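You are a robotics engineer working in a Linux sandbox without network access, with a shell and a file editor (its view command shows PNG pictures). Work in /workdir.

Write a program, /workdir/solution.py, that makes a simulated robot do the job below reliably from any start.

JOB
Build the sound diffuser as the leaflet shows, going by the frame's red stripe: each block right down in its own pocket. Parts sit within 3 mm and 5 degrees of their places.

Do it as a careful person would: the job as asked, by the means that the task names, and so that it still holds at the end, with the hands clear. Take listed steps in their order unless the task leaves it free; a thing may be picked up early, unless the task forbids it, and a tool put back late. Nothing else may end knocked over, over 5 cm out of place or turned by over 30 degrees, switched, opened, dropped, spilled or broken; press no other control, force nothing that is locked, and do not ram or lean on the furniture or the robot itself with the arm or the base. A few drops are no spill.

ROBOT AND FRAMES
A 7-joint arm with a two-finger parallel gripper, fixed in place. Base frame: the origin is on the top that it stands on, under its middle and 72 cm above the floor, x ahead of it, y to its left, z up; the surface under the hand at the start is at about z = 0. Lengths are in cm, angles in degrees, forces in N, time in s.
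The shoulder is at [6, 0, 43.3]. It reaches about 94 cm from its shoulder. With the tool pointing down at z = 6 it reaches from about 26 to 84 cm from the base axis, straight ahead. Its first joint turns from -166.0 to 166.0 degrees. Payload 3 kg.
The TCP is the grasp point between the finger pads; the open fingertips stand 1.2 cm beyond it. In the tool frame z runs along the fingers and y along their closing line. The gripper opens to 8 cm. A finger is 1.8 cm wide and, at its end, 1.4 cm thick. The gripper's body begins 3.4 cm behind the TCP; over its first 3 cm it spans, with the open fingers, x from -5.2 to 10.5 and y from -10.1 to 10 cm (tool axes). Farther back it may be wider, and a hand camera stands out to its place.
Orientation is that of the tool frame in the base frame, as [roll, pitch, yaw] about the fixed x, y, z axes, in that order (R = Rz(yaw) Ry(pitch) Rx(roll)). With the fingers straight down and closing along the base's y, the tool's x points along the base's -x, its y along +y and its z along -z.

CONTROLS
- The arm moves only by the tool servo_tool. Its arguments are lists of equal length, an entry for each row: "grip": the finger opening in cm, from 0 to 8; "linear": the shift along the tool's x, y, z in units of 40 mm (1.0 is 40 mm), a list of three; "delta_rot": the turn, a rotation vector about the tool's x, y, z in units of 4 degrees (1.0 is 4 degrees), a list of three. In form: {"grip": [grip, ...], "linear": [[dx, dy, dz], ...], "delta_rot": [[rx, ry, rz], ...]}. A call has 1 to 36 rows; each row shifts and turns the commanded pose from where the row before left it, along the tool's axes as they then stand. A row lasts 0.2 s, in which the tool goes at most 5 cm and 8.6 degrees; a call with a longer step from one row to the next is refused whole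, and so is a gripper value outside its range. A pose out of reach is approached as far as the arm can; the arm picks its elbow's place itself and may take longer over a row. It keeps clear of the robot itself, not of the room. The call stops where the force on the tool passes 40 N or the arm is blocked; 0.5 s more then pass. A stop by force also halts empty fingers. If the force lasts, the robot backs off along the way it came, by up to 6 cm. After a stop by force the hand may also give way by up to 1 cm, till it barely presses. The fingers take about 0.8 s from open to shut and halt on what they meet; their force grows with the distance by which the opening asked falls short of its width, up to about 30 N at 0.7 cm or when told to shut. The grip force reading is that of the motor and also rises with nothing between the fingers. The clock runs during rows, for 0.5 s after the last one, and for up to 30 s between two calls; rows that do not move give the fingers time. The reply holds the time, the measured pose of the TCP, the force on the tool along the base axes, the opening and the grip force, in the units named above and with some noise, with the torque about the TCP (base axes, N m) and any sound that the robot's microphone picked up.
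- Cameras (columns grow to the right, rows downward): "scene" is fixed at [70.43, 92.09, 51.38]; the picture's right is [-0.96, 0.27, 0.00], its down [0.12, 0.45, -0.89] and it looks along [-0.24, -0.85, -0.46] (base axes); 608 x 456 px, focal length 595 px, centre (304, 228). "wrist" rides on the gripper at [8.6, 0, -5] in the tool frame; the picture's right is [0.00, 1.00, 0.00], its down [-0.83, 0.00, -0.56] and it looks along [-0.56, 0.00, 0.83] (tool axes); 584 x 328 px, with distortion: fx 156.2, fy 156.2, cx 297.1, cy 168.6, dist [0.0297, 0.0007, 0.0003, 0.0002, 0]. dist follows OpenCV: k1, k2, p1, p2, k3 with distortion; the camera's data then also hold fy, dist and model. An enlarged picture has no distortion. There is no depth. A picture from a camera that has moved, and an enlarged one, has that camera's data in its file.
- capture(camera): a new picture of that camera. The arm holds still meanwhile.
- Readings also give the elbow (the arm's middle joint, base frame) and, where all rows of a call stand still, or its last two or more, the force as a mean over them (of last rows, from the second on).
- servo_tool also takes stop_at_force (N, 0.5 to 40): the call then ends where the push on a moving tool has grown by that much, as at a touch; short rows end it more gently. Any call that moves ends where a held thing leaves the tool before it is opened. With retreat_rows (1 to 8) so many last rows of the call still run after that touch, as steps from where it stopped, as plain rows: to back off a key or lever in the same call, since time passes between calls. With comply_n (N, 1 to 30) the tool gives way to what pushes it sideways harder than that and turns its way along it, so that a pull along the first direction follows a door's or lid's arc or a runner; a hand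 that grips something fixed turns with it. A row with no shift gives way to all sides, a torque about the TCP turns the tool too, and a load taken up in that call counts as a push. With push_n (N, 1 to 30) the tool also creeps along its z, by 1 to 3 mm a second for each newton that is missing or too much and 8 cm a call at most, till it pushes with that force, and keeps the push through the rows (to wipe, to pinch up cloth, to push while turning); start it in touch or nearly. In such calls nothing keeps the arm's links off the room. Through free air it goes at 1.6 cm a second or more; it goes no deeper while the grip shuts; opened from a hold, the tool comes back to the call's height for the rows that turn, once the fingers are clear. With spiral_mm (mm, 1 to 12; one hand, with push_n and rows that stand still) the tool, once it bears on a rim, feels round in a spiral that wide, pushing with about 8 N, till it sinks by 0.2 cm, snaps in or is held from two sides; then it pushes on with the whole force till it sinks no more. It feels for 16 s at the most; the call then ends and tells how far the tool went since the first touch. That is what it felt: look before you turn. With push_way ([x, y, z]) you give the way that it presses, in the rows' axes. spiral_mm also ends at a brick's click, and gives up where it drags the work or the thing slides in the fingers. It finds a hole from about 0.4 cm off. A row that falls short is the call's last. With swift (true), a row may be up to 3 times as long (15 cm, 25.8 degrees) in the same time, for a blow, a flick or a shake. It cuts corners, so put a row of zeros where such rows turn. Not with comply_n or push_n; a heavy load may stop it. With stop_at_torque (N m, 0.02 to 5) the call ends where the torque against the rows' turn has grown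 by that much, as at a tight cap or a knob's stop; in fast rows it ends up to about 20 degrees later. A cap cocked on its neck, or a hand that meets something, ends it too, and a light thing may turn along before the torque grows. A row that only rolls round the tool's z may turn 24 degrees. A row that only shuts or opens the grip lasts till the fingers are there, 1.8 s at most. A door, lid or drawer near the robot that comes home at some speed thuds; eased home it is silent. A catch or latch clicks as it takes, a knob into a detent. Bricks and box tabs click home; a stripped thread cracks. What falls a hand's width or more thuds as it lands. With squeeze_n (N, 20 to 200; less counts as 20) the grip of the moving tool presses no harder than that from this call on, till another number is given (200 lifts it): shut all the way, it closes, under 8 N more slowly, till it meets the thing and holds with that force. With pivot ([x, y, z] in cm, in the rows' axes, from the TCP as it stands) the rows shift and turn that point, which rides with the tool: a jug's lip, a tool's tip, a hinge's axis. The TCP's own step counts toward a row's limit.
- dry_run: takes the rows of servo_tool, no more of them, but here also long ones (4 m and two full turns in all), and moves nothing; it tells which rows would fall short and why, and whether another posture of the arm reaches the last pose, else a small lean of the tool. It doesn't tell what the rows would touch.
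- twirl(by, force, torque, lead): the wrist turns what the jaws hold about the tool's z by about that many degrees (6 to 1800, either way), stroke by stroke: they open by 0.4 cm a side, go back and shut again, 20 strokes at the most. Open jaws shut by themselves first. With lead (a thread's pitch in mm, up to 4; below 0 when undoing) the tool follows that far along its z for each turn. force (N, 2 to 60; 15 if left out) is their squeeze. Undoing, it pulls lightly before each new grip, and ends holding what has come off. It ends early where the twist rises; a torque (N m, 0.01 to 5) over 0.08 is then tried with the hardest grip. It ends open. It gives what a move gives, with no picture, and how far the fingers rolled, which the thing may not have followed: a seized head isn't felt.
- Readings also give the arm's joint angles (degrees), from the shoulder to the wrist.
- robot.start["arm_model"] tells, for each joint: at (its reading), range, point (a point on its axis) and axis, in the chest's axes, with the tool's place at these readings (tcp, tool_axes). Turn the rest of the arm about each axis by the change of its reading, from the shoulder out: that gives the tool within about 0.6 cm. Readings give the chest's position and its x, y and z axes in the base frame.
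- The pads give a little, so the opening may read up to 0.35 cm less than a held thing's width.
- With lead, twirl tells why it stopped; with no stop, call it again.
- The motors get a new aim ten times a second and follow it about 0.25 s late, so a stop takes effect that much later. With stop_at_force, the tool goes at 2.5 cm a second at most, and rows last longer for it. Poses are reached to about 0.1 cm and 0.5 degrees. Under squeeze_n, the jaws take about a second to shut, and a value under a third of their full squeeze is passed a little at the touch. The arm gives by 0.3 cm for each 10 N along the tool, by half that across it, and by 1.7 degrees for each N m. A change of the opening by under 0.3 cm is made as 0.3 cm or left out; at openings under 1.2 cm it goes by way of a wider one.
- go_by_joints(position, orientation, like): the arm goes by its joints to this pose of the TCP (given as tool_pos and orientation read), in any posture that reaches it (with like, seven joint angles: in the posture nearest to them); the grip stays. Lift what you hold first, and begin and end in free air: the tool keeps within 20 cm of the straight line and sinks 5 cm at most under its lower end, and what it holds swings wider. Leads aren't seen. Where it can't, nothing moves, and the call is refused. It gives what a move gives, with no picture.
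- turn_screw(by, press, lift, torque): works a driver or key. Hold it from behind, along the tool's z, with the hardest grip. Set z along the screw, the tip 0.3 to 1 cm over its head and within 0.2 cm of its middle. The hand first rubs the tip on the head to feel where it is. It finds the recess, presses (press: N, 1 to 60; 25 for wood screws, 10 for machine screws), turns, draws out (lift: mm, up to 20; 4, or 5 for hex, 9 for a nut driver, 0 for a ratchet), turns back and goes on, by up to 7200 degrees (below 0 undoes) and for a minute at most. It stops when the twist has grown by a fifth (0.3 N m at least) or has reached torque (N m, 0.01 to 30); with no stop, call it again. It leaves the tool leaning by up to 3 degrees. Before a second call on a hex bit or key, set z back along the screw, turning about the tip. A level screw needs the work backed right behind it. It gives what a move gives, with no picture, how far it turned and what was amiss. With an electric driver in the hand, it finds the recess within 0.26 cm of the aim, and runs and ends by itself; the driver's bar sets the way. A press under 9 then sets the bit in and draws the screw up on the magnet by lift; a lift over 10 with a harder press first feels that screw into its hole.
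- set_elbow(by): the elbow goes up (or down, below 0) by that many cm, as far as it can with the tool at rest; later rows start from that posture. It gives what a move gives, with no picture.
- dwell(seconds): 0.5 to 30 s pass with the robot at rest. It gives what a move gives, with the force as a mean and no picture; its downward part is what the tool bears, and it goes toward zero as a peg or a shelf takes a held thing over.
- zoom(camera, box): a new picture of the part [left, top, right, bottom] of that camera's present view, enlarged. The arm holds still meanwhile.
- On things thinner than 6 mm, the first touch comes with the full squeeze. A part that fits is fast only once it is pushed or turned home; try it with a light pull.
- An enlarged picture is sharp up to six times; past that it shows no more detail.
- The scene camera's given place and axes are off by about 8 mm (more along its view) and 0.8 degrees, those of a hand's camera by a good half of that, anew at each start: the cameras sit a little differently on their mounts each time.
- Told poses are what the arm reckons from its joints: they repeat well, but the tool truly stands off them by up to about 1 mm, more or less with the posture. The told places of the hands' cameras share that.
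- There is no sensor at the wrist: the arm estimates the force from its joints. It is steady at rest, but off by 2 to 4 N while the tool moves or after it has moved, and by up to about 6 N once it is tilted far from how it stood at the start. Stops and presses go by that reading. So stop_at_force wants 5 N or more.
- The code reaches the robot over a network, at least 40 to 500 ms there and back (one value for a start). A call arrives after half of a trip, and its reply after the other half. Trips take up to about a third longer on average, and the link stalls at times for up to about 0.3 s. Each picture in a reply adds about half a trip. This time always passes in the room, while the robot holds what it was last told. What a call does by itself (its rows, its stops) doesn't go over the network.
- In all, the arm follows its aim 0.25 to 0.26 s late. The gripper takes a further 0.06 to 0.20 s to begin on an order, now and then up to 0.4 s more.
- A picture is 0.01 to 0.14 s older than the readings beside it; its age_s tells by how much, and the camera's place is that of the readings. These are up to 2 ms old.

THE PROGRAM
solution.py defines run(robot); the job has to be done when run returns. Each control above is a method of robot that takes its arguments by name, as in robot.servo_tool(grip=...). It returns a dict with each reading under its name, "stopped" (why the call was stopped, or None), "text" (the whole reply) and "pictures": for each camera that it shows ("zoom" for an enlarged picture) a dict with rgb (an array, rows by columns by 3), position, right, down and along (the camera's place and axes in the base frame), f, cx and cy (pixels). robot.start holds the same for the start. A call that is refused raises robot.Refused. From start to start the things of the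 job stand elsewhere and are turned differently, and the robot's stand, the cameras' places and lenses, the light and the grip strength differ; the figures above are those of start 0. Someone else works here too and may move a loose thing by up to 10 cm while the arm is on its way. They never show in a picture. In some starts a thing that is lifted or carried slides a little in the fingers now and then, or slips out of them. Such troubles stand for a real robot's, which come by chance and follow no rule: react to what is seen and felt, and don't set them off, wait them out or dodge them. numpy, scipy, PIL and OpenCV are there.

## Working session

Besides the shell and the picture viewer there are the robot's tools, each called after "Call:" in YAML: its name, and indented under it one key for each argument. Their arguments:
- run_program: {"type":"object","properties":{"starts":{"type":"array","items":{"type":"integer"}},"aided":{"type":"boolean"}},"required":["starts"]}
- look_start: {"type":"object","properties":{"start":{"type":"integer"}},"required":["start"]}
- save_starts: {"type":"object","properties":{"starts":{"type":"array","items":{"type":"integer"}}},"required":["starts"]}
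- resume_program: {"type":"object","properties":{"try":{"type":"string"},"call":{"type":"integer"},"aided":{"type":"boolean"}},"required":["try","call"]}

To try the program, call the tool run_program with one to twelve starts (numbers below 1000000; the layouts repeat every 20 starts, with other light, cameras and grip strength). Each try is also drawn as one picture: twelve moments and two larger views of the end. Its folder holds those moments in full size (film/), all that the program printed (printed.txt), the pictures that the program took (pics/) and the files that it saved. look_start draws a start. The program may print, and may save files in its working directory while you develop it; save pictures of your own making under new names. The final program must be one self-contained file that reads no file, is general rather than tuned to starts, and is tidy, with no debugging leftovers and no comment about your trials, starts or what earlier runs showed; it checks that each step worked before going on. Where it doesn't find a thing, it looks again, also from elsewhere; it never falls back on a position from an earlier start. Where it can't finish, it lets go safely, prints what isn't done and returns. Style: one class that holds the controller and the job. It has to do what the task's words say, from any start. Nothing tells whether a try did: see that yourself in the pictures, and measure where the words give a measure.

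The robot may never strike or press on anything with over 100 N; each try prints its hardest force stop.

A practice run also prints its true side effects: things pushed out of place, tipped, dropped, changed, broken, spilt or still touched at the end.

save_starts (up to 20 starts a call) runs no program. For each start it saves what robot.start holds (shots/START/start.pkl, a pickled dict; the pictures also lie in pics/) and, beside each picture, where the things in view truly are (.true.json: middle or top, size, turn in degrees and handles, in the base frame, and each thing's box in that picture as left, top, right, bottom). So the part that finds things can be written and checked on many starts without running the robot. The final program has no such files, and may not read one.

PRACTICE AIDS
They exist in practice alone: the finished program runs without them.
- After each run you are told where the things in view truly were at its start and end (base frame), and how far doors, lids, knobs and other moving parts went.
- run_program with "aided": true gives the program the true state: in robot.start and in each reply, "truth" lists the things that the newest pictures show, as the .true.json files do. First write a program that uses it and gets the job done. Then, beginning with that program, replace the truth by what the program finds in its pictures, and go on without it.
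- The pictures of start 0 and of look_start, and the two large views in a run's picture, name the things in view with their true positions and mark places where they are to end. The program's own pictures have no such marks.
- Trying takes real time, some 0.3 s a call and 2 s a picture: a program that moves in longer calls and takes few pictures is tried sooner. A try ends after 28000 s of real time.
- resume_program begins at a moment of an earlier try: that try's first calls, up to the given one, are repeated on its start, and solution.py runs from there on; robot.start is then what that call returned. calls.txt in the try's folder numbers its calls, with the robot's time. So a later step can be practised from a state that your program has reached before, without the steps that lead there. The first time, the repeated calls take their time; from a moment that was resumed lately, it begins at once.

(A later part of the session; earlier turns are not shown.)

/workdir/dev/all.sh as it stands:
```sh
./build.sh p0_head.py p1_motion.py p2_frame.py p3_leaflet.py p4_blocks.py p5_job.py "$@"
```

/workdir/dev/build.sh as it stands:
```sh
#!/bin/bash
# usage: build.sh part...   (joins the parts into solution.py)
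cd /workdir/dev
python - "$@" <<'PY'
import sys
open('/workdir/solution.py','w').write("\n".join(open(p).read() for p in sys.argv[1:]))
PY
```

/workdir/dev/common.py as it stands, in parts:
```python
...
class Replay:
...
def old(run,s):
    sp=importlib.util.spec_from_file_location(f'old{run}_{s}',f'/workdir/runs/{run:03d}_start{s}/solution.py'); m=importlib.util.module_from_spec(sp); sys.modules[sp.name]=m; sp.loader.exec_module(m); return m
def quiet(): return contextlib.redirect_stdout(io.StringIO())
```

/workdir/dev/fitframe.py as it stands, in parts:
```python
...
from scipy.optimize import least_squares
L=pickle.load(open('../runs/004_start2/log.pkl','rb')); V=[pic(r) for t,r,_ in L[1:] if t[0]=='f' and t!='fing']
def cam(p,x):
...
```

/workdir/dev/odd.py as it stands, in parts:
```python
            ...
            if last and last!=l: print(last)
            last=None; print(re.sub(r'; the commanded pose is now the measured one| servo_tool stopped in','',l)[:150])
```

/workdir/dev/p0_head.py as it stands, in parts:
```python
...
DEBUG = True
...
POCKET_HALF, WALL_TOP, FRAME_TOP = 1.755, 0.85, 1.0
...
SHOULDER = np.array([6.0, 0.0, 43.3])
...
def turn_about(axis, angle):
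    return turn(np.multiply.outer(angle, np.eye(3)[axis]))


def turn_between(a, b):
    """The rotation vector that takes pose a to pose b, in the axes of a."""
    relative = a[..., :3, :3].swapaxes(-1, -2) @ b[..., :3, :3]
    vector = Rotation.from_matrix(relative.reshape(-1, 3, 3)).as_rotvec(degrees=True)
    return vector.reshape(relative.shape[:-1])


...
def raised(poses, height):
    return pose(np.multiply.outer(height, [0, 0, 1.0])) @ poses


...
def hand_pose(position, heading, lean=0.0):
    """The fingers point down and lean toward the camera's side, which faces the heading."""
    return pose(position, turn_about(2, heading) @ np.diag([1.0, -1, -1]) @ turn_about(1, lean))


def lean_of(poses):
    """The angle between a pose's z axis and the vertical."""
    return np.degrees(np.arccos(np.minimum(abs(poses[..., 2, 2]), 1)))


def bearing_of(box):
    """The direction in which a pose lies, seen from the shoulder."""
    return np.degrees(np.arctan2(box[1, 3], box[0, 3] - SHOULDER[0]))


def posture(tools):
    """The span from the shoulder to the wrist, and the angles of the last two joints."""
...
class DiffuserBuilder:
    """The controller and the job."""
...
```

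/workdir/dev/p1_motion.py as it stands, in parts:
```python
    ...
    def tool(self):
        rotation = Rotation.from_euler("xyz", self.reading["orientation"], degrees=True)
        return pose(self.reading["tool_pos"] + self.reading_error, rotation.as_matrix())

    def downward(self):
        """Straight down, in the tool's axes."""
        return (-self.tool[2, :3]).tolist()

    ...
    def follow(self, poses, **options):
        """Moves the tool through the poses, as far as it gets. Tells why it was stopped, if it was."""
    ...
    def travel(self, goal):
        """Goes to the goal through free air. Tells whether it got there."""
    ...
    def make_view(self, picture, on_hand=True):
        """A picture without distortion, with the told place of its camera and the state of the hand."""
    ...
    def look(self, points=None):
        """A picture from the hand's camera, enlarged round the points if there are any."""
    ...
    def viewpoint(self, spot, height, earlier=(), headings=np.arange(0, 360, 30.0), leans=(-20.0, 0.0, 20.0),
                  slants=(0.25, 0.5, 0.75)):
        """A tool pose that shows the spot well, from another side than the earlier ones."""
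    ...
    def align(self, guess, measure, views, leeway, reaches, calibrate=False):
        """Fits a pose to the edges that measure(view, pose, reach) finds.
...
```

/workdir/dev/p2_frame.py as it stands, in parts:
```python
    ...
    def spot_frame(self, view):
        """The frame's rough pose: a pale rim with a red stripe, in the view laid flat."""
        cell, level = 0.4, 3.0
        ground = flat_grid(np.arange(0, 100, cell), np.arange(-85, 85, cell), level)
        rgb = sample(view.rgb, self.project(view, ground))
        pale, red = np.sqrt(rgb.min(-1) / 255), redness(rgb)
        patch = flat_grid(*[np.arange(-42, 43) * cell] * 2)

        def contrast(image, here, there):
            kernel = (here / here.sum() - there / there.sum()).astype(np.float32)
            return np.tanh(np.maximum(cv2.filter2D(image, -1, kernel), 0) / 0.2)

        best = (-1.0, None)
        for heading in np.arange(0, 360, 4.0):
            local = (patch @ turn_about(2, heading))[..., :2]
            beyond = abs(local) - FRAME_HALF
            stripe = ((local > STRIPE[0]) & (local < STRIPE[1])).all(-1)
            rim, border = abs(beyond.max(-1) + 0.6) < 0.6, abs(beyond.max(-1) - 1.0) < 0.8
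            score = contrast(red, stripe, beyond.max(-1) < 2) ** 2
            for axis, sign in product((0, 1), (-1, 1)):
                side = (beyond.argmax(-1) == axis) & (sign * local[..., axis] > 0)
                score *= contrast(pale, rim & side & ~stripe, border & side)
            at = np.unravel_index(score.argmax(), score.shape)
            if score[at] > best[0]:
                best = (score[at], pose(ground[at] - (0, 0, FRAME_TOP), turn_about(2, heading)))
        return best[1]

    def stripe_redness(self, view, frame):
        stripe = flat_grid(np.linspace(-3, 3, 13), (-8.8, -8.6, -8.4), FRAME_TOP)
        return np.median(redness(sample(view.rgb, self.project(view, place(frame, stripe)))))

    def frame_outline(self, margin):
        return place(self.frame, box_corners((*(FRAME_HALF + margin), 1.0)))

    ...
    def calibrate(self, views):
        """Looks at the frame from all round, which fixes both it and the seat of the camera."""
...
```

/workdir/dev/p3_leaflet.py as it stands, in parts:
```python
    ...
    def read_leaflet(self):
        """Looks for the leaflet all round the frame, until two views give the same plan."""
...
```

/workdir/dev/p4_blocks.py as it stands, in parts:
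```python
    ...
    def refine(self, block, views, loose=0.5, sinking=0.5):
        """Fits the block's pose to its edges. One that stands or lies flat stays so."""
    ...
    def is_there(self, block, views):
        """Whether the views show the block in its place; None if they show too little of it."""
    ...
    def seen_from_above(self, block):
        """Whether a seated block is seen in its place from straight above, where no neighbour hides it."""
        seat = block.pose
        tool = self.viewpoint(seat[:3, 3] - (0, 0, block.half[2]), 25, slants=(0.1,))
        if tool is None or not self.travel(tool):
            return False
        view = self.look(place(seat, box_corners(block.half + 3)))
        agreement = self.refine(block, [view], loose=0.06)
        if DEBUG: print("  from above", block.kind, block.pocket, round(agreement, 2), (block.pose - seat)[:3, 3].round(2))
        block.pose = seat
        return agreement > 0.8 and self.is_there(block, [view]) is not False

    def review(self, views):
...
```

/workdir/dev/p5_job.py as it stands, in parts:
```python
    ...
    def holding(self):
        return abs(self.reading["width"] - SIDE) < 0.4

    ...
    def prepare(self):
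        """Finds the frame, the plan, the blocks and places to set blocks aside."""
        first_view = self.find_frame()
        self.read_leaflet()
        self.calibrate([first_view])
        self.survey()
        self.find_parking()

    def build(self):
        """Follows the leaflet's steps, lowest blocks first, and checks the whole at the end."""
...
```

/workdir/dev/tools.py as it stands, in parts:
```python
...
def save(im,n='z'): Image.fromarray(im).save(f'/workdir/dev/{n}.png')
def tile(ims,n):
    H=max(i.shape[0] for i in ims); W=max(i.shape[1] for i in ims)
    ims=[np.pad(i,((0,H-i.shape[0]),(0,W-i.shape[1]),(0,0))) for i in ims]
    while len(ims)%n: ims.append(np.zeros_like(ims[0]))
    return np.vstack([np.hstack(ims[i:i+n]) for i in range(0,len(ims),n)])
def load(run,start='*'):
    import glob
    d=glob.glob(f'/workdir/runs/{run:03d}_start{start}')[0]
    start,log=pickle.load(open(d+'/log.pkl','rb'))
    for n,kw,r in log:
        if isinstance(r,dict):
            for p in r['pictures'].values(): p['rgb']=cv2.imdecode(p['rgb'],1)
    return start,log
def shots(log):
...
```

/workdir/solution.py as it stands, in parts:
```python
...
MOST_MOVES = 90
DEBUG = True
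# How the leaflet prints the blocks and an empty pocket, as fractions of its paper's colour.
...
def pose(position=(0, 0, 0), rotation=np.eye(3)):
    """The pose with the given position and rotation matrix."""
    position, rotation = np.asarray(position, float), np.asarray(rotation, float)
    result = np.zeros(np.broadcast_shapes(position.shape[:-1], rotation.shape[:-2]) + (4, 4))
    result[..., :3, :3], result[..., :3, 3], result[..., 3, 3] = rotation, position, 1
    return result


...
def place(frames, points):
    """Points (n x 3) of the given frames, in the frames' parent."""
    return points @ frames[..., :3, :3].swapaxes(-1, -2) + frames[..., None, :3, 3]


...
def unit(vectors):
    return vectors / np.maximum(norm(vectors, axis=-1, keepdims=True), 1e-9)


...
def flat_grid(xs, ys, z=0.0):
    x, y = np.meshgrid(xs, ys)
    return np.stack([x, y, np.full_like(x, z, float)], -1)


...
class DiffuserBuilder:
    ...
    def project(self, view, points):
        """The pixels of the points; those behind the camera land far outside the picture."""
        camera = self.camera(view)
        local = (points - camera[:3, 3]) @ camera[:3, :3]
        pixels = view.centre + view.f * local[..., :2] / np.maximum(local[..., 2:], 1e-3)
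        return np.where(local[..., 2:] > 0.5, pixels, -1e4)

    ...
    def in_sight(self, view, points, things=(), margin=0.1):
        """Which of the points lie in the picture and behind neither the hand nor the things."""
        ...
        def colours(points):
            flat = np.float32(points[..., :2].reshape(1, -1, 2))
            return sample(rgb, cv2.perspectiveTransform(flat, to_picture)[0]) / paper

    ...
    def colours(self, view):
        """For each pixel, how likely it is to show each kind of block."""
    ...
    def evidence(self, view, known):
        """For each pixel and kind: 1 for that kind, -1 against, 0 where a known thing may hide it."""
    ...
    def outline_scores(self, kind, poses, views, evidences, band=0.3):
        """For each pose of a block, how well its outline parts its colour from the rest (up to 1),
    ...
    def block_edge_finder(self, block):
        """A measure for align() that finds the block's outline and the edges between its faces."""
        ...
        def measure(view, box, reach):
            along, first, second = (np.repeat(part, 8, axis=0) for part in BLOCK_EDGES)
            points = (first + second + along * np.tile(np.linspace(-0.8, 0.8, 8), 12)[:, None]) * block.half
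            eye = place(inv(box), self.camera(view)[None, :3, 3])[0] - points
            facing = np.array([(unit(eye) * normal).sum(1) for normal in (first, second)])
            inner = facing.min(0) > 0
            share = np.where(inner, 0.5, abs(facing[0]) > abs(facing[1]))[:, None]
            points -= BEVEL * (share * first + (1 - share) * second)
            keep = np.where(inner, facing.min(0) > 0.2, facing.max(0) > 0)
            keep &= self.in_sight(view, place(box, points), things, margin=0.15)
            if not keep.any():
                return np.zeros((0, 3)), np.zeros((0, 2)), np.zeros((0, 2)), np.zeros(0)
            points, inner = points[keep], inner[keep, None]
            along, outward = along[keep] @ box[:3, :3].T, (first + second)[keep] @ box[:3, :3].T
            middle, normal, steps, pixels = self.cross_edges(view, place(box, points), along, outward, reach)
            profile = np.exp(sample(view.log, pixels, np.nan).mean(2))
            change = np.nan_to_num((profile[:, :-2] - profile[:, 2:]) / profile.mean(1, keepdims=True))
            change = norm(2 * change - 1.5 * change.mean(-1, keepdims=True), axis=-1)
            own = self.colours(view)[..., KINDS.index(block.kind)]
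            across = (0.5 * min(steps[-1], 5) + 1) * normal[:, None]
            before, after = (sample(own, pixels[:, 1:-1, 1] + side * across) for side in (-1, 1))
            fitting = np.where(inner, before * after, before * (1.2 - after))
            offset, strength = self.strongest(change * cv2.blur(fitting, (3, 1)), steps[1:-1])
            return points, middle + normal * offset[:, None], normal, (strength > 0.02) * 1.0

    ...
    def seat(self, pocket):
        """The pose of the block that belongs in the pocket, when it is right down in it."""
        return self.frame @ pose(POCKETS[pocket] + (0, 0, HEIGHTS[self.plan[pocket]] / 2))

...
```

View /workdir/dev/z.png

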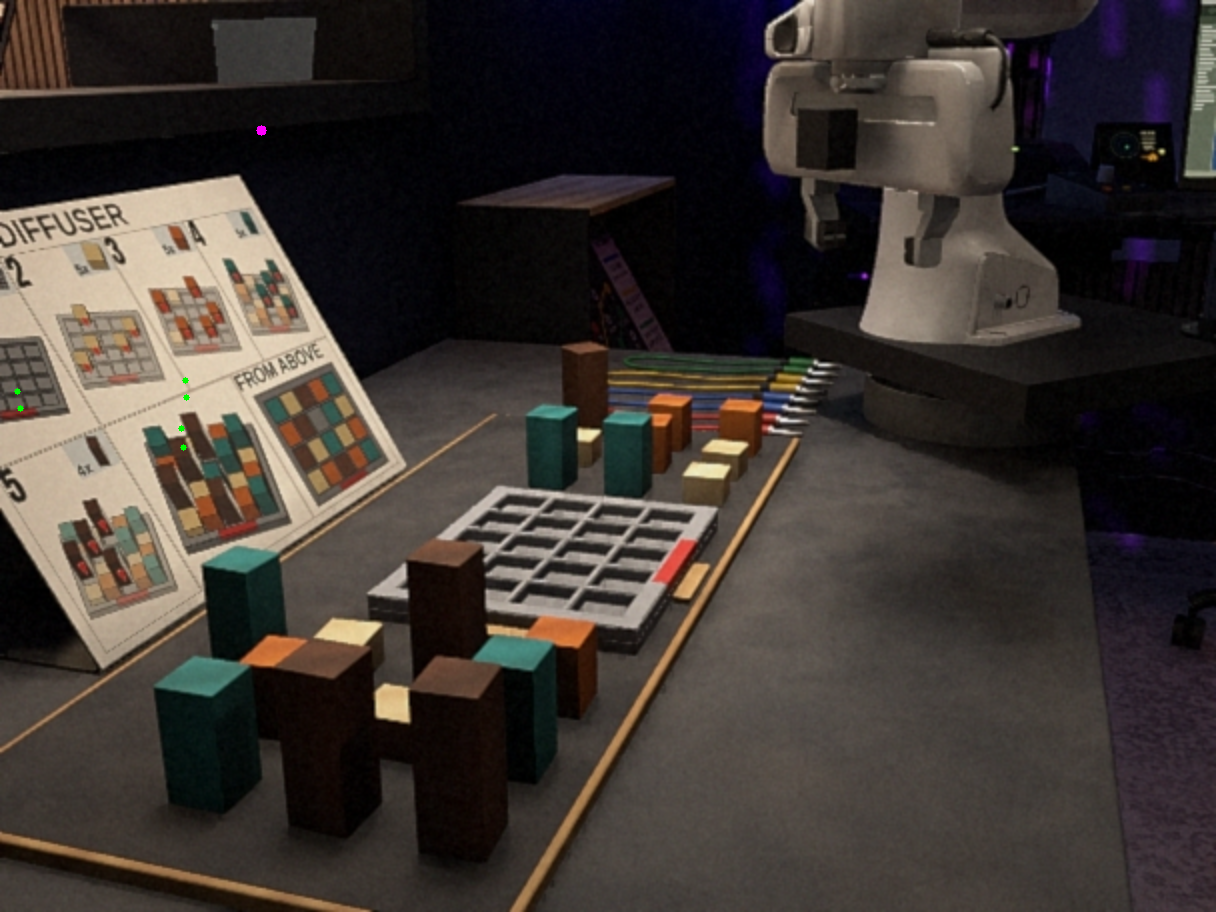

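```bash
cd /workdir/dev; cat > t31.py <<'E'
import pickle,glob,re
for d in sorted(glob.glob('/workdir/runs/0[123]*_start*/log.pkl')):
    run=int(d.split('/')[-2][:3])
    if run<14: continue
    st,log=pickle.load(open(d,'rb'))
    for i,(n,k,r) in enumerate(log):
        if 'spiral_mm' in k and isinstance(r,dict):
            b=log[i-1][2]; t=[l for l in r['text'].splitlines() if not re.match(r'(time_s|tool_pos|orient|ft_|width|gripper_f|joint|elbow|chest|mean|stops so)',l)]
            print(d.split('/')[-2],i+1,'%.1fs'%(r['time_s']-b['time_s']),[round(x-y,2) for x,y in zip(r['tool_pos'],b['tool_pos'])],' | '.join(t)[:230])
E
python t31.py | sed 's/; the commanded pose is now the measured one//'
```

```text
014_start13 348 7.5s [-0.19, -0.2, -0.67] the tool went since the first touch: [-0.17, -0.23, 0.04] | stopped in row 10: it sank and bears again, or is held from two sides
014_start14 319 3.1s [0.0, -0.06, -0.74] the tool went since the first touch: [-0.03, -0.05, -0.72] | stopped in row 10: it sank and bears again, or is held from two sides
014_start16 195 8.0s [-0.18, -0.24, -0.71] the tool went since the first touch: [-0.17, -0.15, 0.03] | stopped in row 10: it sank and bears again, or is held from two sides
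014_start17 213 17.8s [-0.25, 0.17, -0.82] the tool went since the first touch: [-0.22, 0.21, -0.04]
014_start17 312 6.8s [0.34, -0.14, -0.65] the tool went since the first touch: [0.29, -0.16, -0.01] | stopped in row 10: it sank and bears again, or is held from two sides
014_start17 332 9.4s [-0.25, 0.29, -0.62] the tool went since the first touch: [-0.27, 0.29, 0.05] | stopped in row 10: it sank and bears again, or is held from two sides
014_start17 346 2.6s [-0.11, -0.05, -0.71] the tool went since the first touch: [-0.09, -0.08, -0.7] | stopped in row 10: it sank and bears again, or is held from two sides
014_start17 455 2.6s [-0.13, -0.01, -0.76] the tool went since the first touch: [-0.14, 0.02, -0.73] | stopped in row 10: it sank and bears again, or is held from two sides
014_start19 286 17.3s [0.17, 0.06, -0.07] the tool went since the first touch: [0.17, 0.05, -0.06]
015_start20 356 3.7s [-0.06, 0.02, -0.79] the tool went since the first touch: [-0.05, 0.03, -0.78] | stopped in row 10: it sank and bears again, or is held from two sides
015_start20 383 10.3s [-0.11, 0.27, -0.73] the tool went since the first touch: [-0.2, 0.31, -0.04] | stopped in row 10: it sank and bears again, or is held from two sides
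015_start20 451 3.2s [-0.09, -0.07, -0.77] the tool went since the first touch: [-0.11, -0.07, -0.75] | stopped in row 10: it sank and bears again, or is held from two sides
015_start20 586 3.0s [-0.09, -0.05, -0.77] the tool went since the first touch: [-0.05, -0.04, -0.75] | stopped in row 10: it sank and bears again, or is held from two sides
015_start21 190 17.7s [-0.08, 0.15, -0.82] the tool went since the first touch: [-0.09, 0.07, -0.11]
015_start21 359 2.9s [-0.15, -0.02, -0.8] the tool went since the first touch: [-0.14, -0.02, -0.78] | stopped in row 10: it sank and bears again, or is held from two sides
015_start21 632 2.4s [-0.03, 0.06, -0.73] the tool went since the first touch: [-0.02, 0.03, -0.7] | stopped in row 9: it sank and bears again, or is held from two sides
015_start21 702 17.6s [-0.05, -0.04, -0.96] the tool went since the first touch: [-0.11, -0.02, -0.25]
015_start21 716 3.2s [-0.08, 0.02, -0.76] the tool went since the first touch: [-0.07, 0.03, -0.74] | stopped in row 10: it sank and bears again, or is held from two sides
015_start22 265 2.9s [-0.1, -0.05, -0.76] the tool went since the first touch: [-0.11, -0.05, -0.72] | stopped in row 10: it sank and bears again, or is held from two sides
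016_start49 116 7.6s [-0.13, -0.18, -0.57] the tool went since the first touch: [-0.13, -0.14, 0.0] | stopped in row 10: it sank and bears again, or is held from two sides
016_start55 305 17.7s [-0.09, -0.15, -0.72] the tool went since the first touch: [-0.09, -0.17, 0.0]
016_start55 370 3.1s [-0.01, 0.1, -0.75] the tool went since the first touch: [-0.01, 0.06, -0.72] | stopped in row 10: it sank and bears again, or is held from two sides
017_start43 214 18.0s [-0.1, -0.15, -0.68] the tool went since the first touch: [-0.16, -0.14, 0.0]
017_start43 267 3.2s [0.03, -0.01, -0.72] the tool went since the first touch: [0.04, -0.02, -0.71] | stopped in row 10: it sank and bears again, or is held from two sides
017_start44 279 8.4s [-0.02, -0.41, -0.62] the tool went since the first touch: [-0.01, -0.47, 0.06] | stopped in row 10: it sank and bears again, or is held from two sides
017_start58 66 2.4s [-0.01, -0.02, -0.77] the tool went since the first touch: [0.04, -0.07, -0.66] | stopped in row 9: it sank and bears again, or is held from two sides
017_start58 280 3.2s [-0.08, 0.01, -0.76] the tool went since the first touch: [-0.07, -0.02, -0.74] | stopped in row 10: it sank and bears again, or is held from two sides
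018_start42 299 3.4s [-0.05, 0.0, -0.76] the tool went since the first touch: [-0.07, 0.0, -0.74] | stopped in row 10: it sank and bears again, or is held from two sides
027_start61 289 17.9s [0.13, 0.21, -0.74] the tool went since the first touch: [0.15, 0.19, -0.04]
027_start61 349 3.2s [-0.07, 0.06, -0.79] the tool went since the first touch: [-0.08, 0.03, -0.74] | stopped in row 10: it sank and bears again, or is held from two sides
027_start61 423 3.3s [-0.1, 0.06, -0.78] the tool went since the first touch: [-0.09, 0.04, -0.77] | stopped in row 10: it sank and bears again, or is held from two sides
027_start64 205 17.6s [0.02, -0.12, -0.8] the tool went since the first touch: [0.01, -0.09, -0.06]
027_start67 330 17.8s [-0.23, -0.07, -0.73] the tool went since the first touch: [-0.2, -0.06, 0.0]
027_start73 349 10.0s [-0.06, 0.34, -0.73] the tool went since the first touch: [-0.05, 0.28, 0.02] | stopped in row 10: it sank and bears again, or is held from two sides
030_start123 191 18.1s [-0.25, 0.02, -0.72] the tool went since the first touch: [-0.3, 0.04, -0.05]
030_start123 283 3.3s [-0.06, 0.04, -0.74] the tool went since the first touch: [-0.06, 0.04, -0.73] | stopped in row 10: it sank and bears again, or is held from two sides
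030_start123 325 3.1s [-0.01, -0.03, -0.73] the tool went since the first touch: [-0.03, 0.01, -0.72] | stopped in row 10: it sank and bears again, or is held from two sides
030_start130 62 18.0s [-0.22, -0.09, -0.7] the tool went since the first touch: [-0.2, -0.06, -0.02]
030_start134 189 3.1s [-0.08, 0.05, -0.75] the tool went since the first touch: [-0.07, 0.03, -0.75] | stopped in row 10: it sank and bears again, or is held from two sides
030_start134 335 3.1s [-0.04, 0.12, -0.76] the tool went since the first touch: [-0.08, 0.1, -0.73] | stopped in row 10: it sank and bears again, or is held from two sides
```

```bash
cd /workdir/dev; grep "from above cream" ../runs/030_*/debug.txt | awk '$6<0.81' | sed 's/..\/runs\///'; cat > t32.py <<'E'
from common import *
ims=[]
for s,ks in ((133,(0,1,4)),(136,(2,3)),(138,(1,2)),(123,(4,)),(126,(2,)),(130,(2,)),(135,(4,)),(139,(4,))):
    st,log=tools.load(30,s); S=tools.shots(log)[-5:]
    for k in ks:
        im=S[k][1]['rgb']; im=cv2.resize(im,(450,int(450*im.shape[0]/im.shape[1]))); cv2.putText(im,f'{s} {k}',(4,18),0,.6,(0,255,255),2); ims.append(im)
tools.save(tools.tile(ims,4))
E
python t32.py
```

```text
030_start123/debug.txt:  from above cream (3, 0) 1.0 [-0.   -0.04 -0.52]
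030_start126/debug.txt:  from above cream (3, 0) 1.0 [ 0.03  0.04 -0.3 ]
030_start130/debug.txt:  from above cream (3, 0) 0.91 [-0.05  0.01  0.04]
030_start133/debug.txt:  from above cream (3, 0) 0.97 [ 0.03 -0.02 -0.23]
030_start134/debug.txt:  from above cream (3, 0) 0.94 [ 0.05 -0.02 -0.31]
030_start135/debug.txt:  from above cream (3, 0) 0.83 [-0.02  0.04 -0.48]
030_start136/debug.txt:  from above cream (3, 0) 0.9 [-0.   -0.01 -0.49]
030_start137/debug.txt:  from above cream (3, 0) 0.84 [ 0.   -0.   -0.05]
030_start138/debug.txt:  from above cream (3, 0) 1.0 [ 0.03  0.04 -0.28]
030_start139/debug.txt:  from above cream (3, 0) 1.0 [-0.01 -0.   -0.39]
```

View /workdir/dev/z.png

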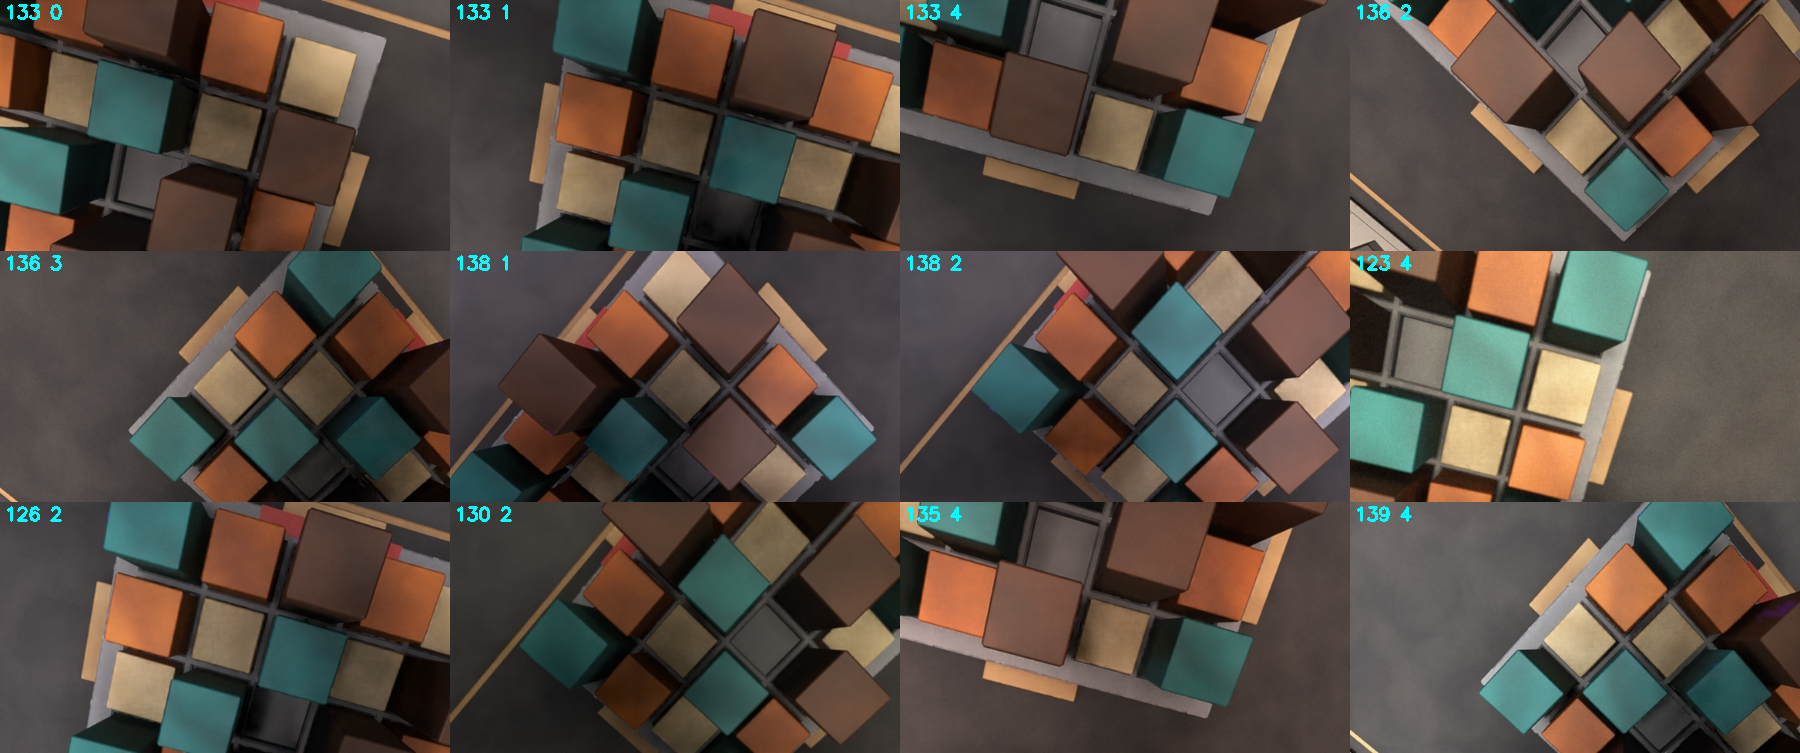

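```bash
cd /workdir/dev; cat > mktop.py <<'E'
from common import *
for s in map(int,sys.argv[1:]):
    m=old(30,s); m.DEBUG=False; r=Replay(30,s); j=m.DiffuserBuilder(r); out=[]; refine=j.refine
    def hook(b,views,*a,**k):
        if sys._getframe(1).f_code.co_name=='seen_from_above': out.append((b.pocket,views[0]))
        return refine(b,views,*a,**k)
    j.refine=hook
    with quiet(): j.prepare(); j.build()
    d={k:v for k,v in j.__dict__.items() if k not in('robot','reading','refine')}
    pickle.dump((d,out),open(f'top_{s}.pkl','wb')); print(s,r.i,len(out),flush=True)
E
export OMP_NUM_THREADS=1 OPENBLAS_NUM_THREADS=1; (python mktop.py 133 134 135 136 137 & python mktop.py 138 139 123 126 130; wait)
```

```text
133 412 5
138 485 5
134 414 6
139 412 5
135 395 5
123 409 5
136 462 5
126 405 5
137 416 5
130 418 5
```

```bash
cd /workdir/dev; cat > t33.py <<'E'
from common import *
import solution; solution.DEBUG=False
ims=[]
for f in sorted(glob.glob('top_1*.pkl')):
    d,out=pickle.load(open(f,'rb')); j=DiffuserBuilder(SimpleNamespace(start={})); j.__dict__.update(d)
    for p,v in out:
        b=[b for b in j.blocks if b.pocket==p][0]; seat=j.seat(p); others=[o for o in j.blocks if o is not b]
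        b.pose=seat; ag=j.refine(b,[v],0.06); fit=b.pose; b.pose=seat
        nud=pose(flat_grid(*[(-0.2, 0, 0.2)] * 2).reshape(-1, 3))
        sc,sh=j.outline_scores(b.kind,nud@seat,[v],[j.evidence(v,others)],band=.4)
        if ag<=.8 or sc.max()<.55:
            print(f,p,round(ag,2),(fit-seat)[:3,3].round(2),sc.max().round(2),sh.min())
            pts,pix,nrm,w=j.block_edge_finder(b)(v,fit,0.15)
            im=np.uint8(np.clip(255*(v.rgb/255)**.7,0,255)); c=j.project(v,seat[None,:3,3]+(0,0,1.3))[0]; S=3; R=65
            o=c-R; M=np.float32([[S,0,-S*o[0]],[0,S,-S*o[1]]]); im=cv2.warpAffine(im,M,(2*R*S,2*R*S))
            own=cv2.warpAffine(j.colours(v)[...,0],M,(2*R*S,2*R*S))
            for q,e,ww in zip(j.project(v,place(fit,pts)),pix,w):
                cv2.circle(im,tuple(np.int32(S*(q-o))),2,(0,0,255),-1); cv2.circle(im,tuple(np.int32(S*(e-o))),2,(0,255,0) if ww else (255,0,0),-1)
            im[:98,:98]=np.uint8(255*cv2.resize(own,(98,98)))[...,None]
            cv2.putText(im,f'{f[4:7]} {ag:.2f}',(110,18),0,.6,(0,255,255),2); ims.append(im)
tools.save(tools.tile(ims,4))
E
python t33.py
```

```text
top_123.pkl (1, 4) 0.78 [-0.01 -0.03 -0.11] 0.78 0.6875
top_126.pkl (2, 3) 0.79 [-0.02  0.03 -0.64] 0.67 0.6875
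top_130.pkl (2, 3) 0.67 [-0.02  0.02  0.15] 0.66 0.5
top_133.pkl (2, 1) 0.68 [-0.01 -0.    0.08] 0.7 0.6875
top_133.pkl (2, 3) 0.75 [ 0.07 -0.03 -0.17] 0.69 0.6875
top_133.pkl (0, 1) 0.56 [ 0.04 -0.01 -0.05] 0.73 0.6875
top_135.pkl (0, 1) 0.78 [-0.06 -0.02 -0.19] 0.7 0.6875
top_137.pkl (0, 1) 0.75 [ 0.01 -0.03 -0.17] 0.63 0.6875
top_138.pkl (2, 1) 0.75 [-0.01  0.02 -0.18] 0.61 0.5
top_138.pkl (2, 3) 0.65 [-0.    0.05  0.08] 0.62 0.5
```

View /workdir/dev/z.png

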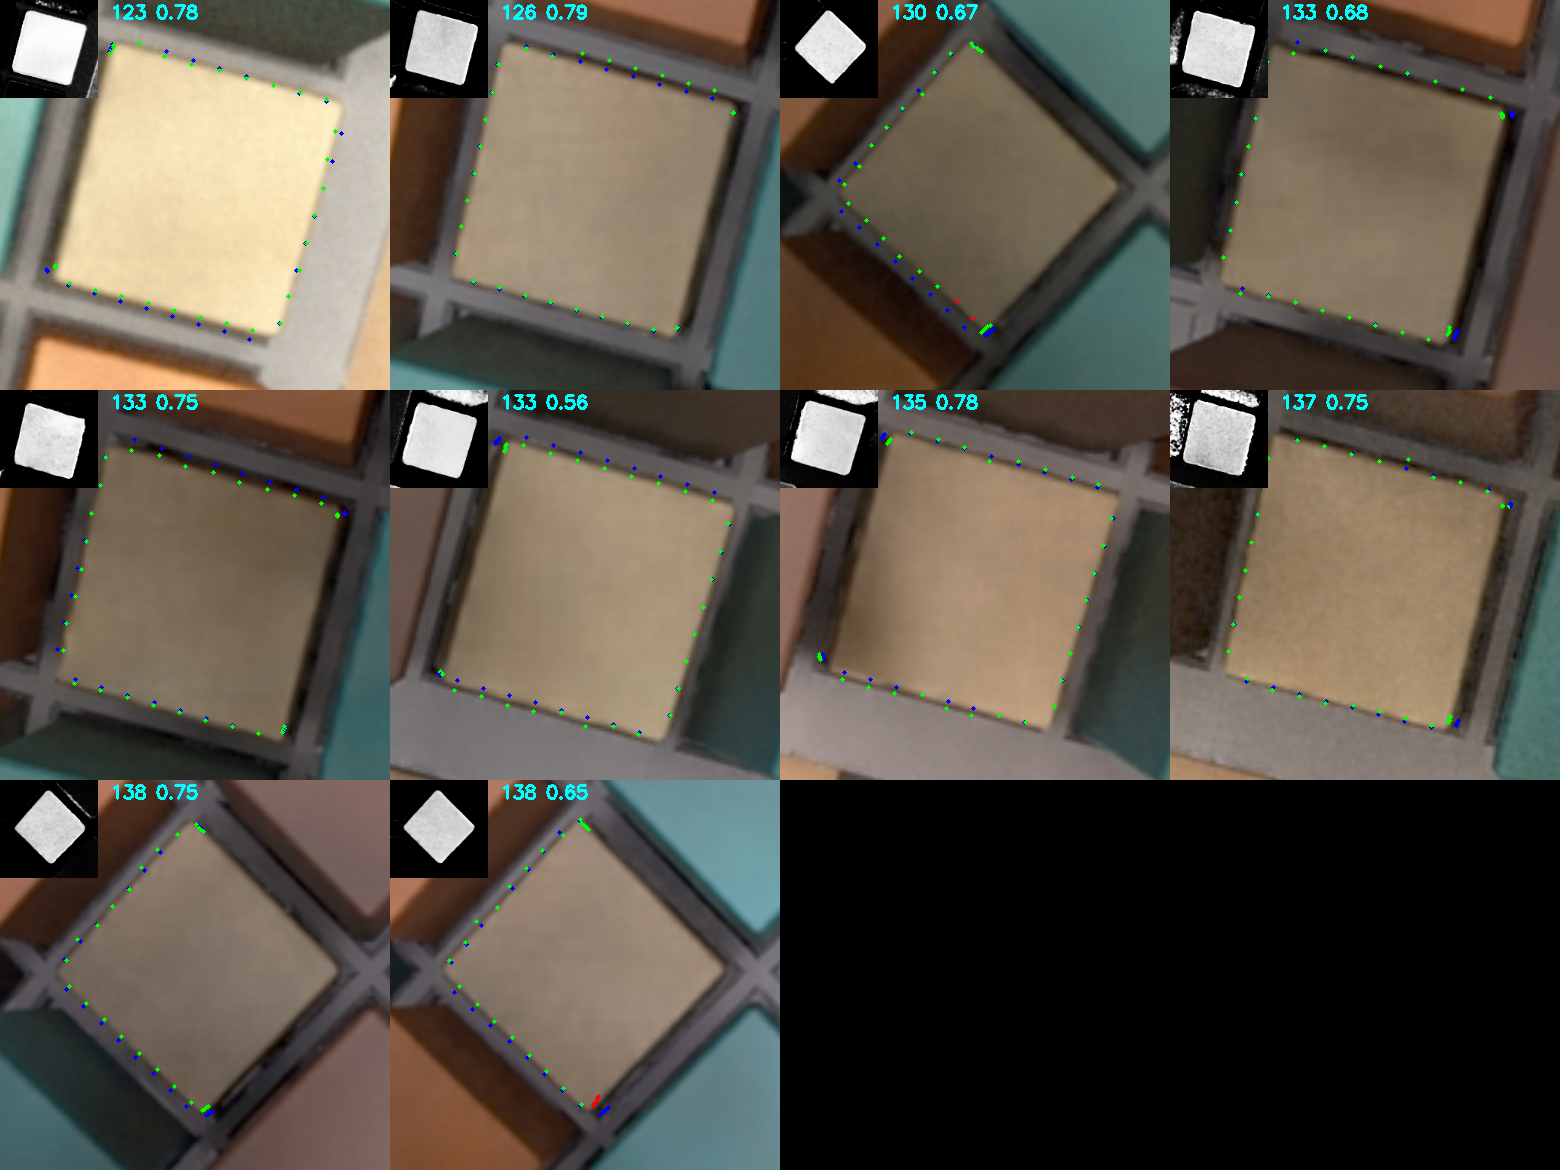

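```bash
cd /workdir/dev; cat > t34.py <<'E'
from common import *
import types
src=open('/workdir/runs/030_start123/solution.py').read().replace('DEBUG = True','DEBUG = False')
line_='            keep &= self.in_sight(view, place(box, points), things, margin=0.15)\n'
assert src.count(line_)==1
D=[pickle.load(open(f,'rb')) for f in sorted(glob.glob('top_1*.pkl'))]
f,out=pickle.load(open('/workdir/runs/029_start128/top.pkl','rb')); D.append((pickle.load(open(f,'rb')),out))
for lim in (1.1,0.975):
  m=types.ModuleType('m'); exec(src.replace(line_,f'            keep &= abs((unit(eye) * along).sum(1)) < {lim}\n'+line_),m.__dict__)
  for loose in (0.06,0.15):
    P=[];N=[]
    for d,out in D:
        j=m.DiffuserBuilder(SimpleNamespace(start={})); j.__dict__.update(d)
        for p,v in out:
            b=[b for b in j.blocks if b.pocket==p][0]; seat=j.seat(p)
            if b.kind!='cream': continue
            def test(s):
                b.pose=s; ag=j.refine(b,[v],loose); off=norm((b.pose-s)[:2,3]); b.pose=seat; return ag,off
            P.append(test(seat)); N+=[test(seat@pose((dx,dy,0))) for dx,dy in((.5,0),(-.5,0),(0,.5),(0,-.5))]
    P,N=np.array(P),np.array(N)
    print(lim,loose,'pos',np.percentile(P[:,0],[0,2,5,10,25]).round(2),'off',P[:,1].max().round(2),'neg',np.percentile(N[:,0],[50,75,90,95,100]).round(2),[(t,(P[:,0]>t).mean().round(2),((N[:,0]>t)&(N[:,1]<.25)).mean().round(2)) for t in(.6,.7,.8)],flush=True)
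E
python t34.py | sed 's/np.float64//g'
```

```text
1.1 0.06 pos [0.56 0.66 0.68 0.75 0.83] off 0.08 neg [0.46 0.57 0.64 0.75 0.77] [(0.6, (0.98), (0.11)), (0.7, (0.93), (0.07)), (0.8, (0.82), (0.0))]
1.1 0.15 pos [0.8  0.81 0.82 0.84 0.96] off 0.15 neg [0.53 0.58 0.75 0.77 1.  ] [(0.6, (1.0), (0.11)), (0.7, (1.0), (0.09)), (0.8, (0.98), (0.0))]
0.975 0.06 pos [0.54 0.67 0.67 0.71 0.96] off 0.08 neg [0.44 0.58 0.88 0.88 0.88] [(0.6, (0.98), (0.21)), (0.7, (0.9), (0.19)), (0.8, (0.84), (0.18))]
0.975 0.15 pos [0.79 0.88 0.88 0.92 0.96] off 0.16 neg [0.54 0.71 0.88 0.88 1.  ] [(0.6, (1.0), (0.24)), (0.7, (1.0), (0.22)), (0.8, (0.98), (0.21))]
```

```bash
cd /workdir/dev; sed -n 55,80p p2_frame.py; sed -n 290,312p p5_job.py; sed -n 64,90p p1_motion.py
```

```text
    def frame_outline(self, margin):
        return place(self.frame, box_corners((*(FRAME_HALF + margin), 1.0)))

    def find_frame(self):
        """Finds the frame with the hand's camera, first where the fixed camera suggests it."""
        scene = self.make_view(self.robot.start["pictures"]["scene"], on_hand=False)
        spots = [self.spot_frame(scene)[:3, 3]]
        spots += [(50 * np.cos(a), 50 * np.sin(a), 0) for a in np.radians([0, 35, -35, 70, -70])]
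        for spot in spots:
            above = self.viewpoint(np.array(spot), 36, leans=(0.0,))
            if above is None or not self.travel(above):
                continue
            self.frame = self.spot_frame(self.look())
            view = self.look(self.frame_outline(3))
            self.frame, agreement = self.align(self.frame, self.measure_frame, [view],
                                               (1, 1, 2, 1e-3, 1e-3, 4), (1.2, 1.0, 0.7, 0.4, 0.3))
            if DEBUG: print("frame", self.frame[:3, 3].round(2), round(agreement, 2))
            sides = [self.frame, self.frame @ pose(rotation=turn_about(2, 180))]
            red = [self.stripe_redness(view, side) for side in sides]
            if agreement > 0.55 and max(red) > min(red) + 0.1:
                self.frame = sides[np.argmax(red)]
                return view
            self.frame = None
        raise RuntimeError("the frame was not found")

    def calibrate(self, views):
        return new_goal

    def insert(self, move):
        """Lowers the block into its pocket, feeling round if it meets the rim. Tells whether it is down."""
        for _ in range(2):
            goal = self.aim(move)
            if goal is None:
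                return False
            height = self.tool[2, 3] - goal[2, 3]
            if not self.feel_to(raised(goal, height - 0.8), raised(goal, FRAME_TOP + 0.8)):
                self.feel_to(raised(goal, FRAME_TOP + 0.3), raised(goal, -1.0), step=0.2)
            if DEBUG: print("  insert", (self.tool[:3, 3] - goal[:3, 3]).round(2), self.reading["ft_force"], self.reading["ft_torque"], bool(self.reading["stopped"]))
            if self.holding() and 0.25 < self.tool[2, 3] - goal[2, 3] < FRAME_TOP + 0.4:
                self.follow([self.tool] * 10, push_n=10, push_way=self.downward(), spiral_mm=3)
                if DEBUG: print("  spiral", (self.tool[:3, 3] - goal[:3, 3]).round(2), (inv(goal) @ self.tool)[:3, 3].round(2), self.reading["stopped"])
            if not self.holding():
                return False
            if self.tool[2, 3] - goal[2, 3] < 0.3:
                return True
        return False

    def park(self, move):
        """Sets the block down on the table. Tells whether the table was felt."""
        """Brings the elbow up and, with an empty hand, the arm back to its plain posture."""
        aloft = self.room(self.tool[None], aloft=True)[0] > 1.5
        if aloft and abs(self.reading["joint angles"][2]) > 30:
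            self.reading = self.robot.set_elbow(by=25)
            if DEBUG: print("    elbow", self.reading["joint angles"], self.reading["time_s"])
        twisted = aloft and abs(self.reading["joint angles"][2]) > 80
        if self.held or not (stuck or twisted or self.wrist_mirrored()):
            return
        bearing = bearing_of(self.frame)
        home = hand_pose(SHOULDER + turn_about(2, bearing) @ (42, 0, 0), bearing + 180)
        if DEBUG: print("    straighten", stuck, twisted, self.reading["joint angles"], self.reading["time_s"])
        for way in chain([self.route(home)], self.ways_out()):
            if way is None or self.room(way).min() < min(self.room(self.tool[None])[0], 1.0) - 0.15:
                continue
            if not self.follow(way) and self.free_all_round():
                if DEBUG: print("    by joints from", self.reading["tool_pos"], self.reading["joint angles"])
                with suppress(self.robot.Refused):
                    self.reading = self.robot.go_by_joints(
                        position=home[:3, 3].tolist(), orientation=[180.0, 0.0, float(bearing % 360 - 180)],
                        like=[float(bearing), -20, 0, 140, 0, 58, 0])
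                    if DEBUG: print("    reposture", self.reading["joint angles"], self.reading["time_s"])
                    return

    def fixtures(self):
        """The boxes of all that stays where it is."""
        parts = [boxes(STAND)]
        if self.frame is not None:
```

```bash
cd /workdir/dev; python - <<'E'
def sub(f,old,new):
    s=open(f).read(); assert s.count(old)==1,(f,old); open(f,'w').write(s.replace(old,new))
s=open('p2_frame.py').read()
old=s[s.index('    def find_frame(self):'):s.index('    def calibrate(self, views):')]
sub('p2_frame.py',old,'''    def sight_frame(self):
        """Looks for the frame from where the hand is. Gives the picture that shows it, if there is one."""
        self.frame = self.spot_frame(self.look())
        view = self.look(self.frame_outline(3))
        self.frame, agreement = self.align(self.frame, self.measure_frame, [view],
                                           (1, 1, 2, 1e-3, 1e-3, 4), (1.2, 1.0, 0.7, 0.4, 0.3))
        if DEBUG: print("frame", self.frame[:3, 3].round(2), round(agreement, 2), self.reading["tool_pos"])
        sides = [self.frame, self.frame @ pose(rotation=turn_about(2, 180))]
        red = [self.stripe_redness(view, side) for side in sides]
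        found = agreement > 0.55 and max(red) > min(red) + 0.1
        self.frame = sides[np.argmax(red)] if found else None
        return view if found else None

    def find_frame(self):
        """Finds the frame, first in the direction that the fixed camera suggests, and looks down on it.

        Until the frame is seen, nothing is known of the furniture, so the hand keeps near its stand.
        """
        scene = self.make_view(self.robot.start["pictures"]["scene"], on_hand=False)
        for bearing in (bearing_of(self.spot_frame(scene)), 0, 25, -25, 50, -50, 75, -75):
            self.frame = None
            if self.travel(raised(home_pose(bearing), -10)) and self.sight_frame():
                above = self.viewpoint(self.frame[:3, 3], 36, leans=(0.0,))
                view = above is not None and self.travel(above) and self.sight_frame()
                if view:
                    return view
        raise RuntimeError("the frame was not found")

''')
sub('p2_frame.py','''            score = contrast(red, stripe, beyond.max(-1) < 2) ** 2
''','''            score = contrast(red, stripe, beyond.max(-1) < 2) ** 2 * within_reach
''')
sub('p2_frame.py','''        patch = flat_grid(*[np.arange(-42, 43) * cell] * 2)
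''','''        patch = flat_grid(*[np.arange(-42, 43) * cell] * 2)
        within_reach = norm(ground[..., :2], axis=-1) < 80
''')
sub('p1_motion.py','''        home = hand_pose(SHOULDER + turn_about(2, bearing) @ (42, 0, 0), bearing + 180)
''','''        home = home_pose(bearing)
''')
sub('p0_head.py','''def lean_of(poses):''','''def home_pose(bearing):
    """The hand high up and near the arm's stand, in a plain posture."""
    return hand_pose(SHOULDER + turn_about(2, bearing) @ (42, 0, 0), bearing + 180)


def lean_of(poses):''')
sub('p5_job.py','''            if self.holding() and 0.25 < self.tool[2, 3] - goal[2, 3] < FRAME_TOP + 0.4:
                self.follow([self.tool] * 10, push_n=10, push_way=self.downward(), spiral_mm=3)
                if DEBUG: print("  spiral", (self.tool[:3, 3] - goal[:3, 3]).round(2), (inv(goal) @ self.tool)[:3, 3].round(2), self.reading["stopped"])
''','''            # A plain push goes first, as a spiral inside the pocket would drag the frame along.
            for search in ({}, {"spiral_mm": 3}):
                if self.holding() and 0.25 < self.tool[2, 3] - goal[2, 3] < FRAME_TOP + 0.4:
                    self.follow([self.tool] * 10, push_n=10, push_way=self.downward(), **search)
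                    if DEBUG: print("  spiral" if search else "  push", (self.tool[:3, 3] - goal[:3, 3]).round(2), (inv(goal) @ self.tool)[:3, 3].round(2), self.reading["ft_force"], self.reading["stopped"])
''')
sub('p4_blocks.py','''        agreement = self.refine(block, [view], loose=0.06)
''','''        agreement = self.refine(block, [view], loose=0.15)
''')
sub('p4_blocks.py','''        block.pose = seat
        return agreement > 0.8 and self.is_there(block, [view]) is not False
''','''        shift, block.pose = norm((block.pose - seat)[:2, 3]), seat
        return agreement > 0.78 and shift < 0.25 and self.is_there(block, [view]) is not False
''')
E
cat > t_open.py <<'E'


def _open_only(self):
    first = self.find_frame()
    self.read_leaflet()
    self.calibrate([first])
    print("opening only:", self.frame[:3, 3].round(2), len(self.plan), self.reading["time_s"])


DiffuserBuilder.run = _open_only
E
./all.sh; cat > t35.py <<'E'
from common import *
for d in sorted(glob.glob('/workdir/runs/0[123]*_start*/log.pkl')):
    run,s=int(d.split('/')[-2][:3]),int(d.split('/')[-2].split('start')[1])
    if run<13: continue
    st,_=pickle.load(open(d,'rb'))
    if 'scene' not in st.get('pictures',{}): continue
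    j=DiffuserBuilder(SimpleNamespace(start=st)); f=j.spot_frame(j.make_view(st['pictures']['scene'],on_hand=False))
    c=np.array((53.4,15.9) if s%20 in (0,1,9,15) else (56.9,19.5)); e=norm(f[:2,3]-c)
    print(s,round(e,1),*([f[:2,3].round(),round(bearing_of(f))] if e>6 else []),end=' | ',flush=True)
E
python t35.py
```

```text
12 2.8 | 13 0.9 | 14 1.0 | 16 0.5 | 17 1.4 | 19 0.3 | 20 1.9 | 21 3.7 | 22 1.5 | 29 2.1 | 35 4.5 | 40 1.1 | 41 0.4 | 49 7.6 [55. 23.] 26 | 55 4.1 | 42 0.9 | 43 5.7 | 44 3.8 | 47 2.8 | 48 2.8 | 58 1.6 | 0 2.3 | 11 2.3 | 2 2.1 | 5 2.3 | 61 1.6 | 64 0.5 | 67 0.1 | 73 1.5 | 123 23.9 [76.  5.] 4 | 126 0.5 | 130 3.3 | 133 0.9 | 134 5.9 | 135 3.6 | 136 1.1 | 137 2.3 | 138 2.5 | 139 2.8 | 
```

```bash
cd /workdir/dev; cat > t_open.py <<'E'


def _open_only(self):
    first = self.find_frame()
    self.read_leaflet()
    self.calibrate([first])
    true, seen = self.frame, []
    self.mount_error, self.leaflet = np.eye(4), None
    self.travel(raised(home_pose(20), -10))
    for bearing in (0, 25, -25, 50, -50, 75, -75):
        self.frame = None
        there = self.travel(raised(home_pose(bearing), -10))
        view = there and self.sight_frame()
        seen.append((bearing, "stuck" if not there else "none" if not view else round(float(norm((self.frame - true)[:3, 3])), 1), *([round(float(norm(turn_between(true, self.frame))))] if view else [])))
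    print("opening only:", true[:3, 3].round(2), len(self.plan), seen)


DiffuserBuilder.run = _open_only
E
./all.sh t_open.py rec.py
```

```text
(no output)
```

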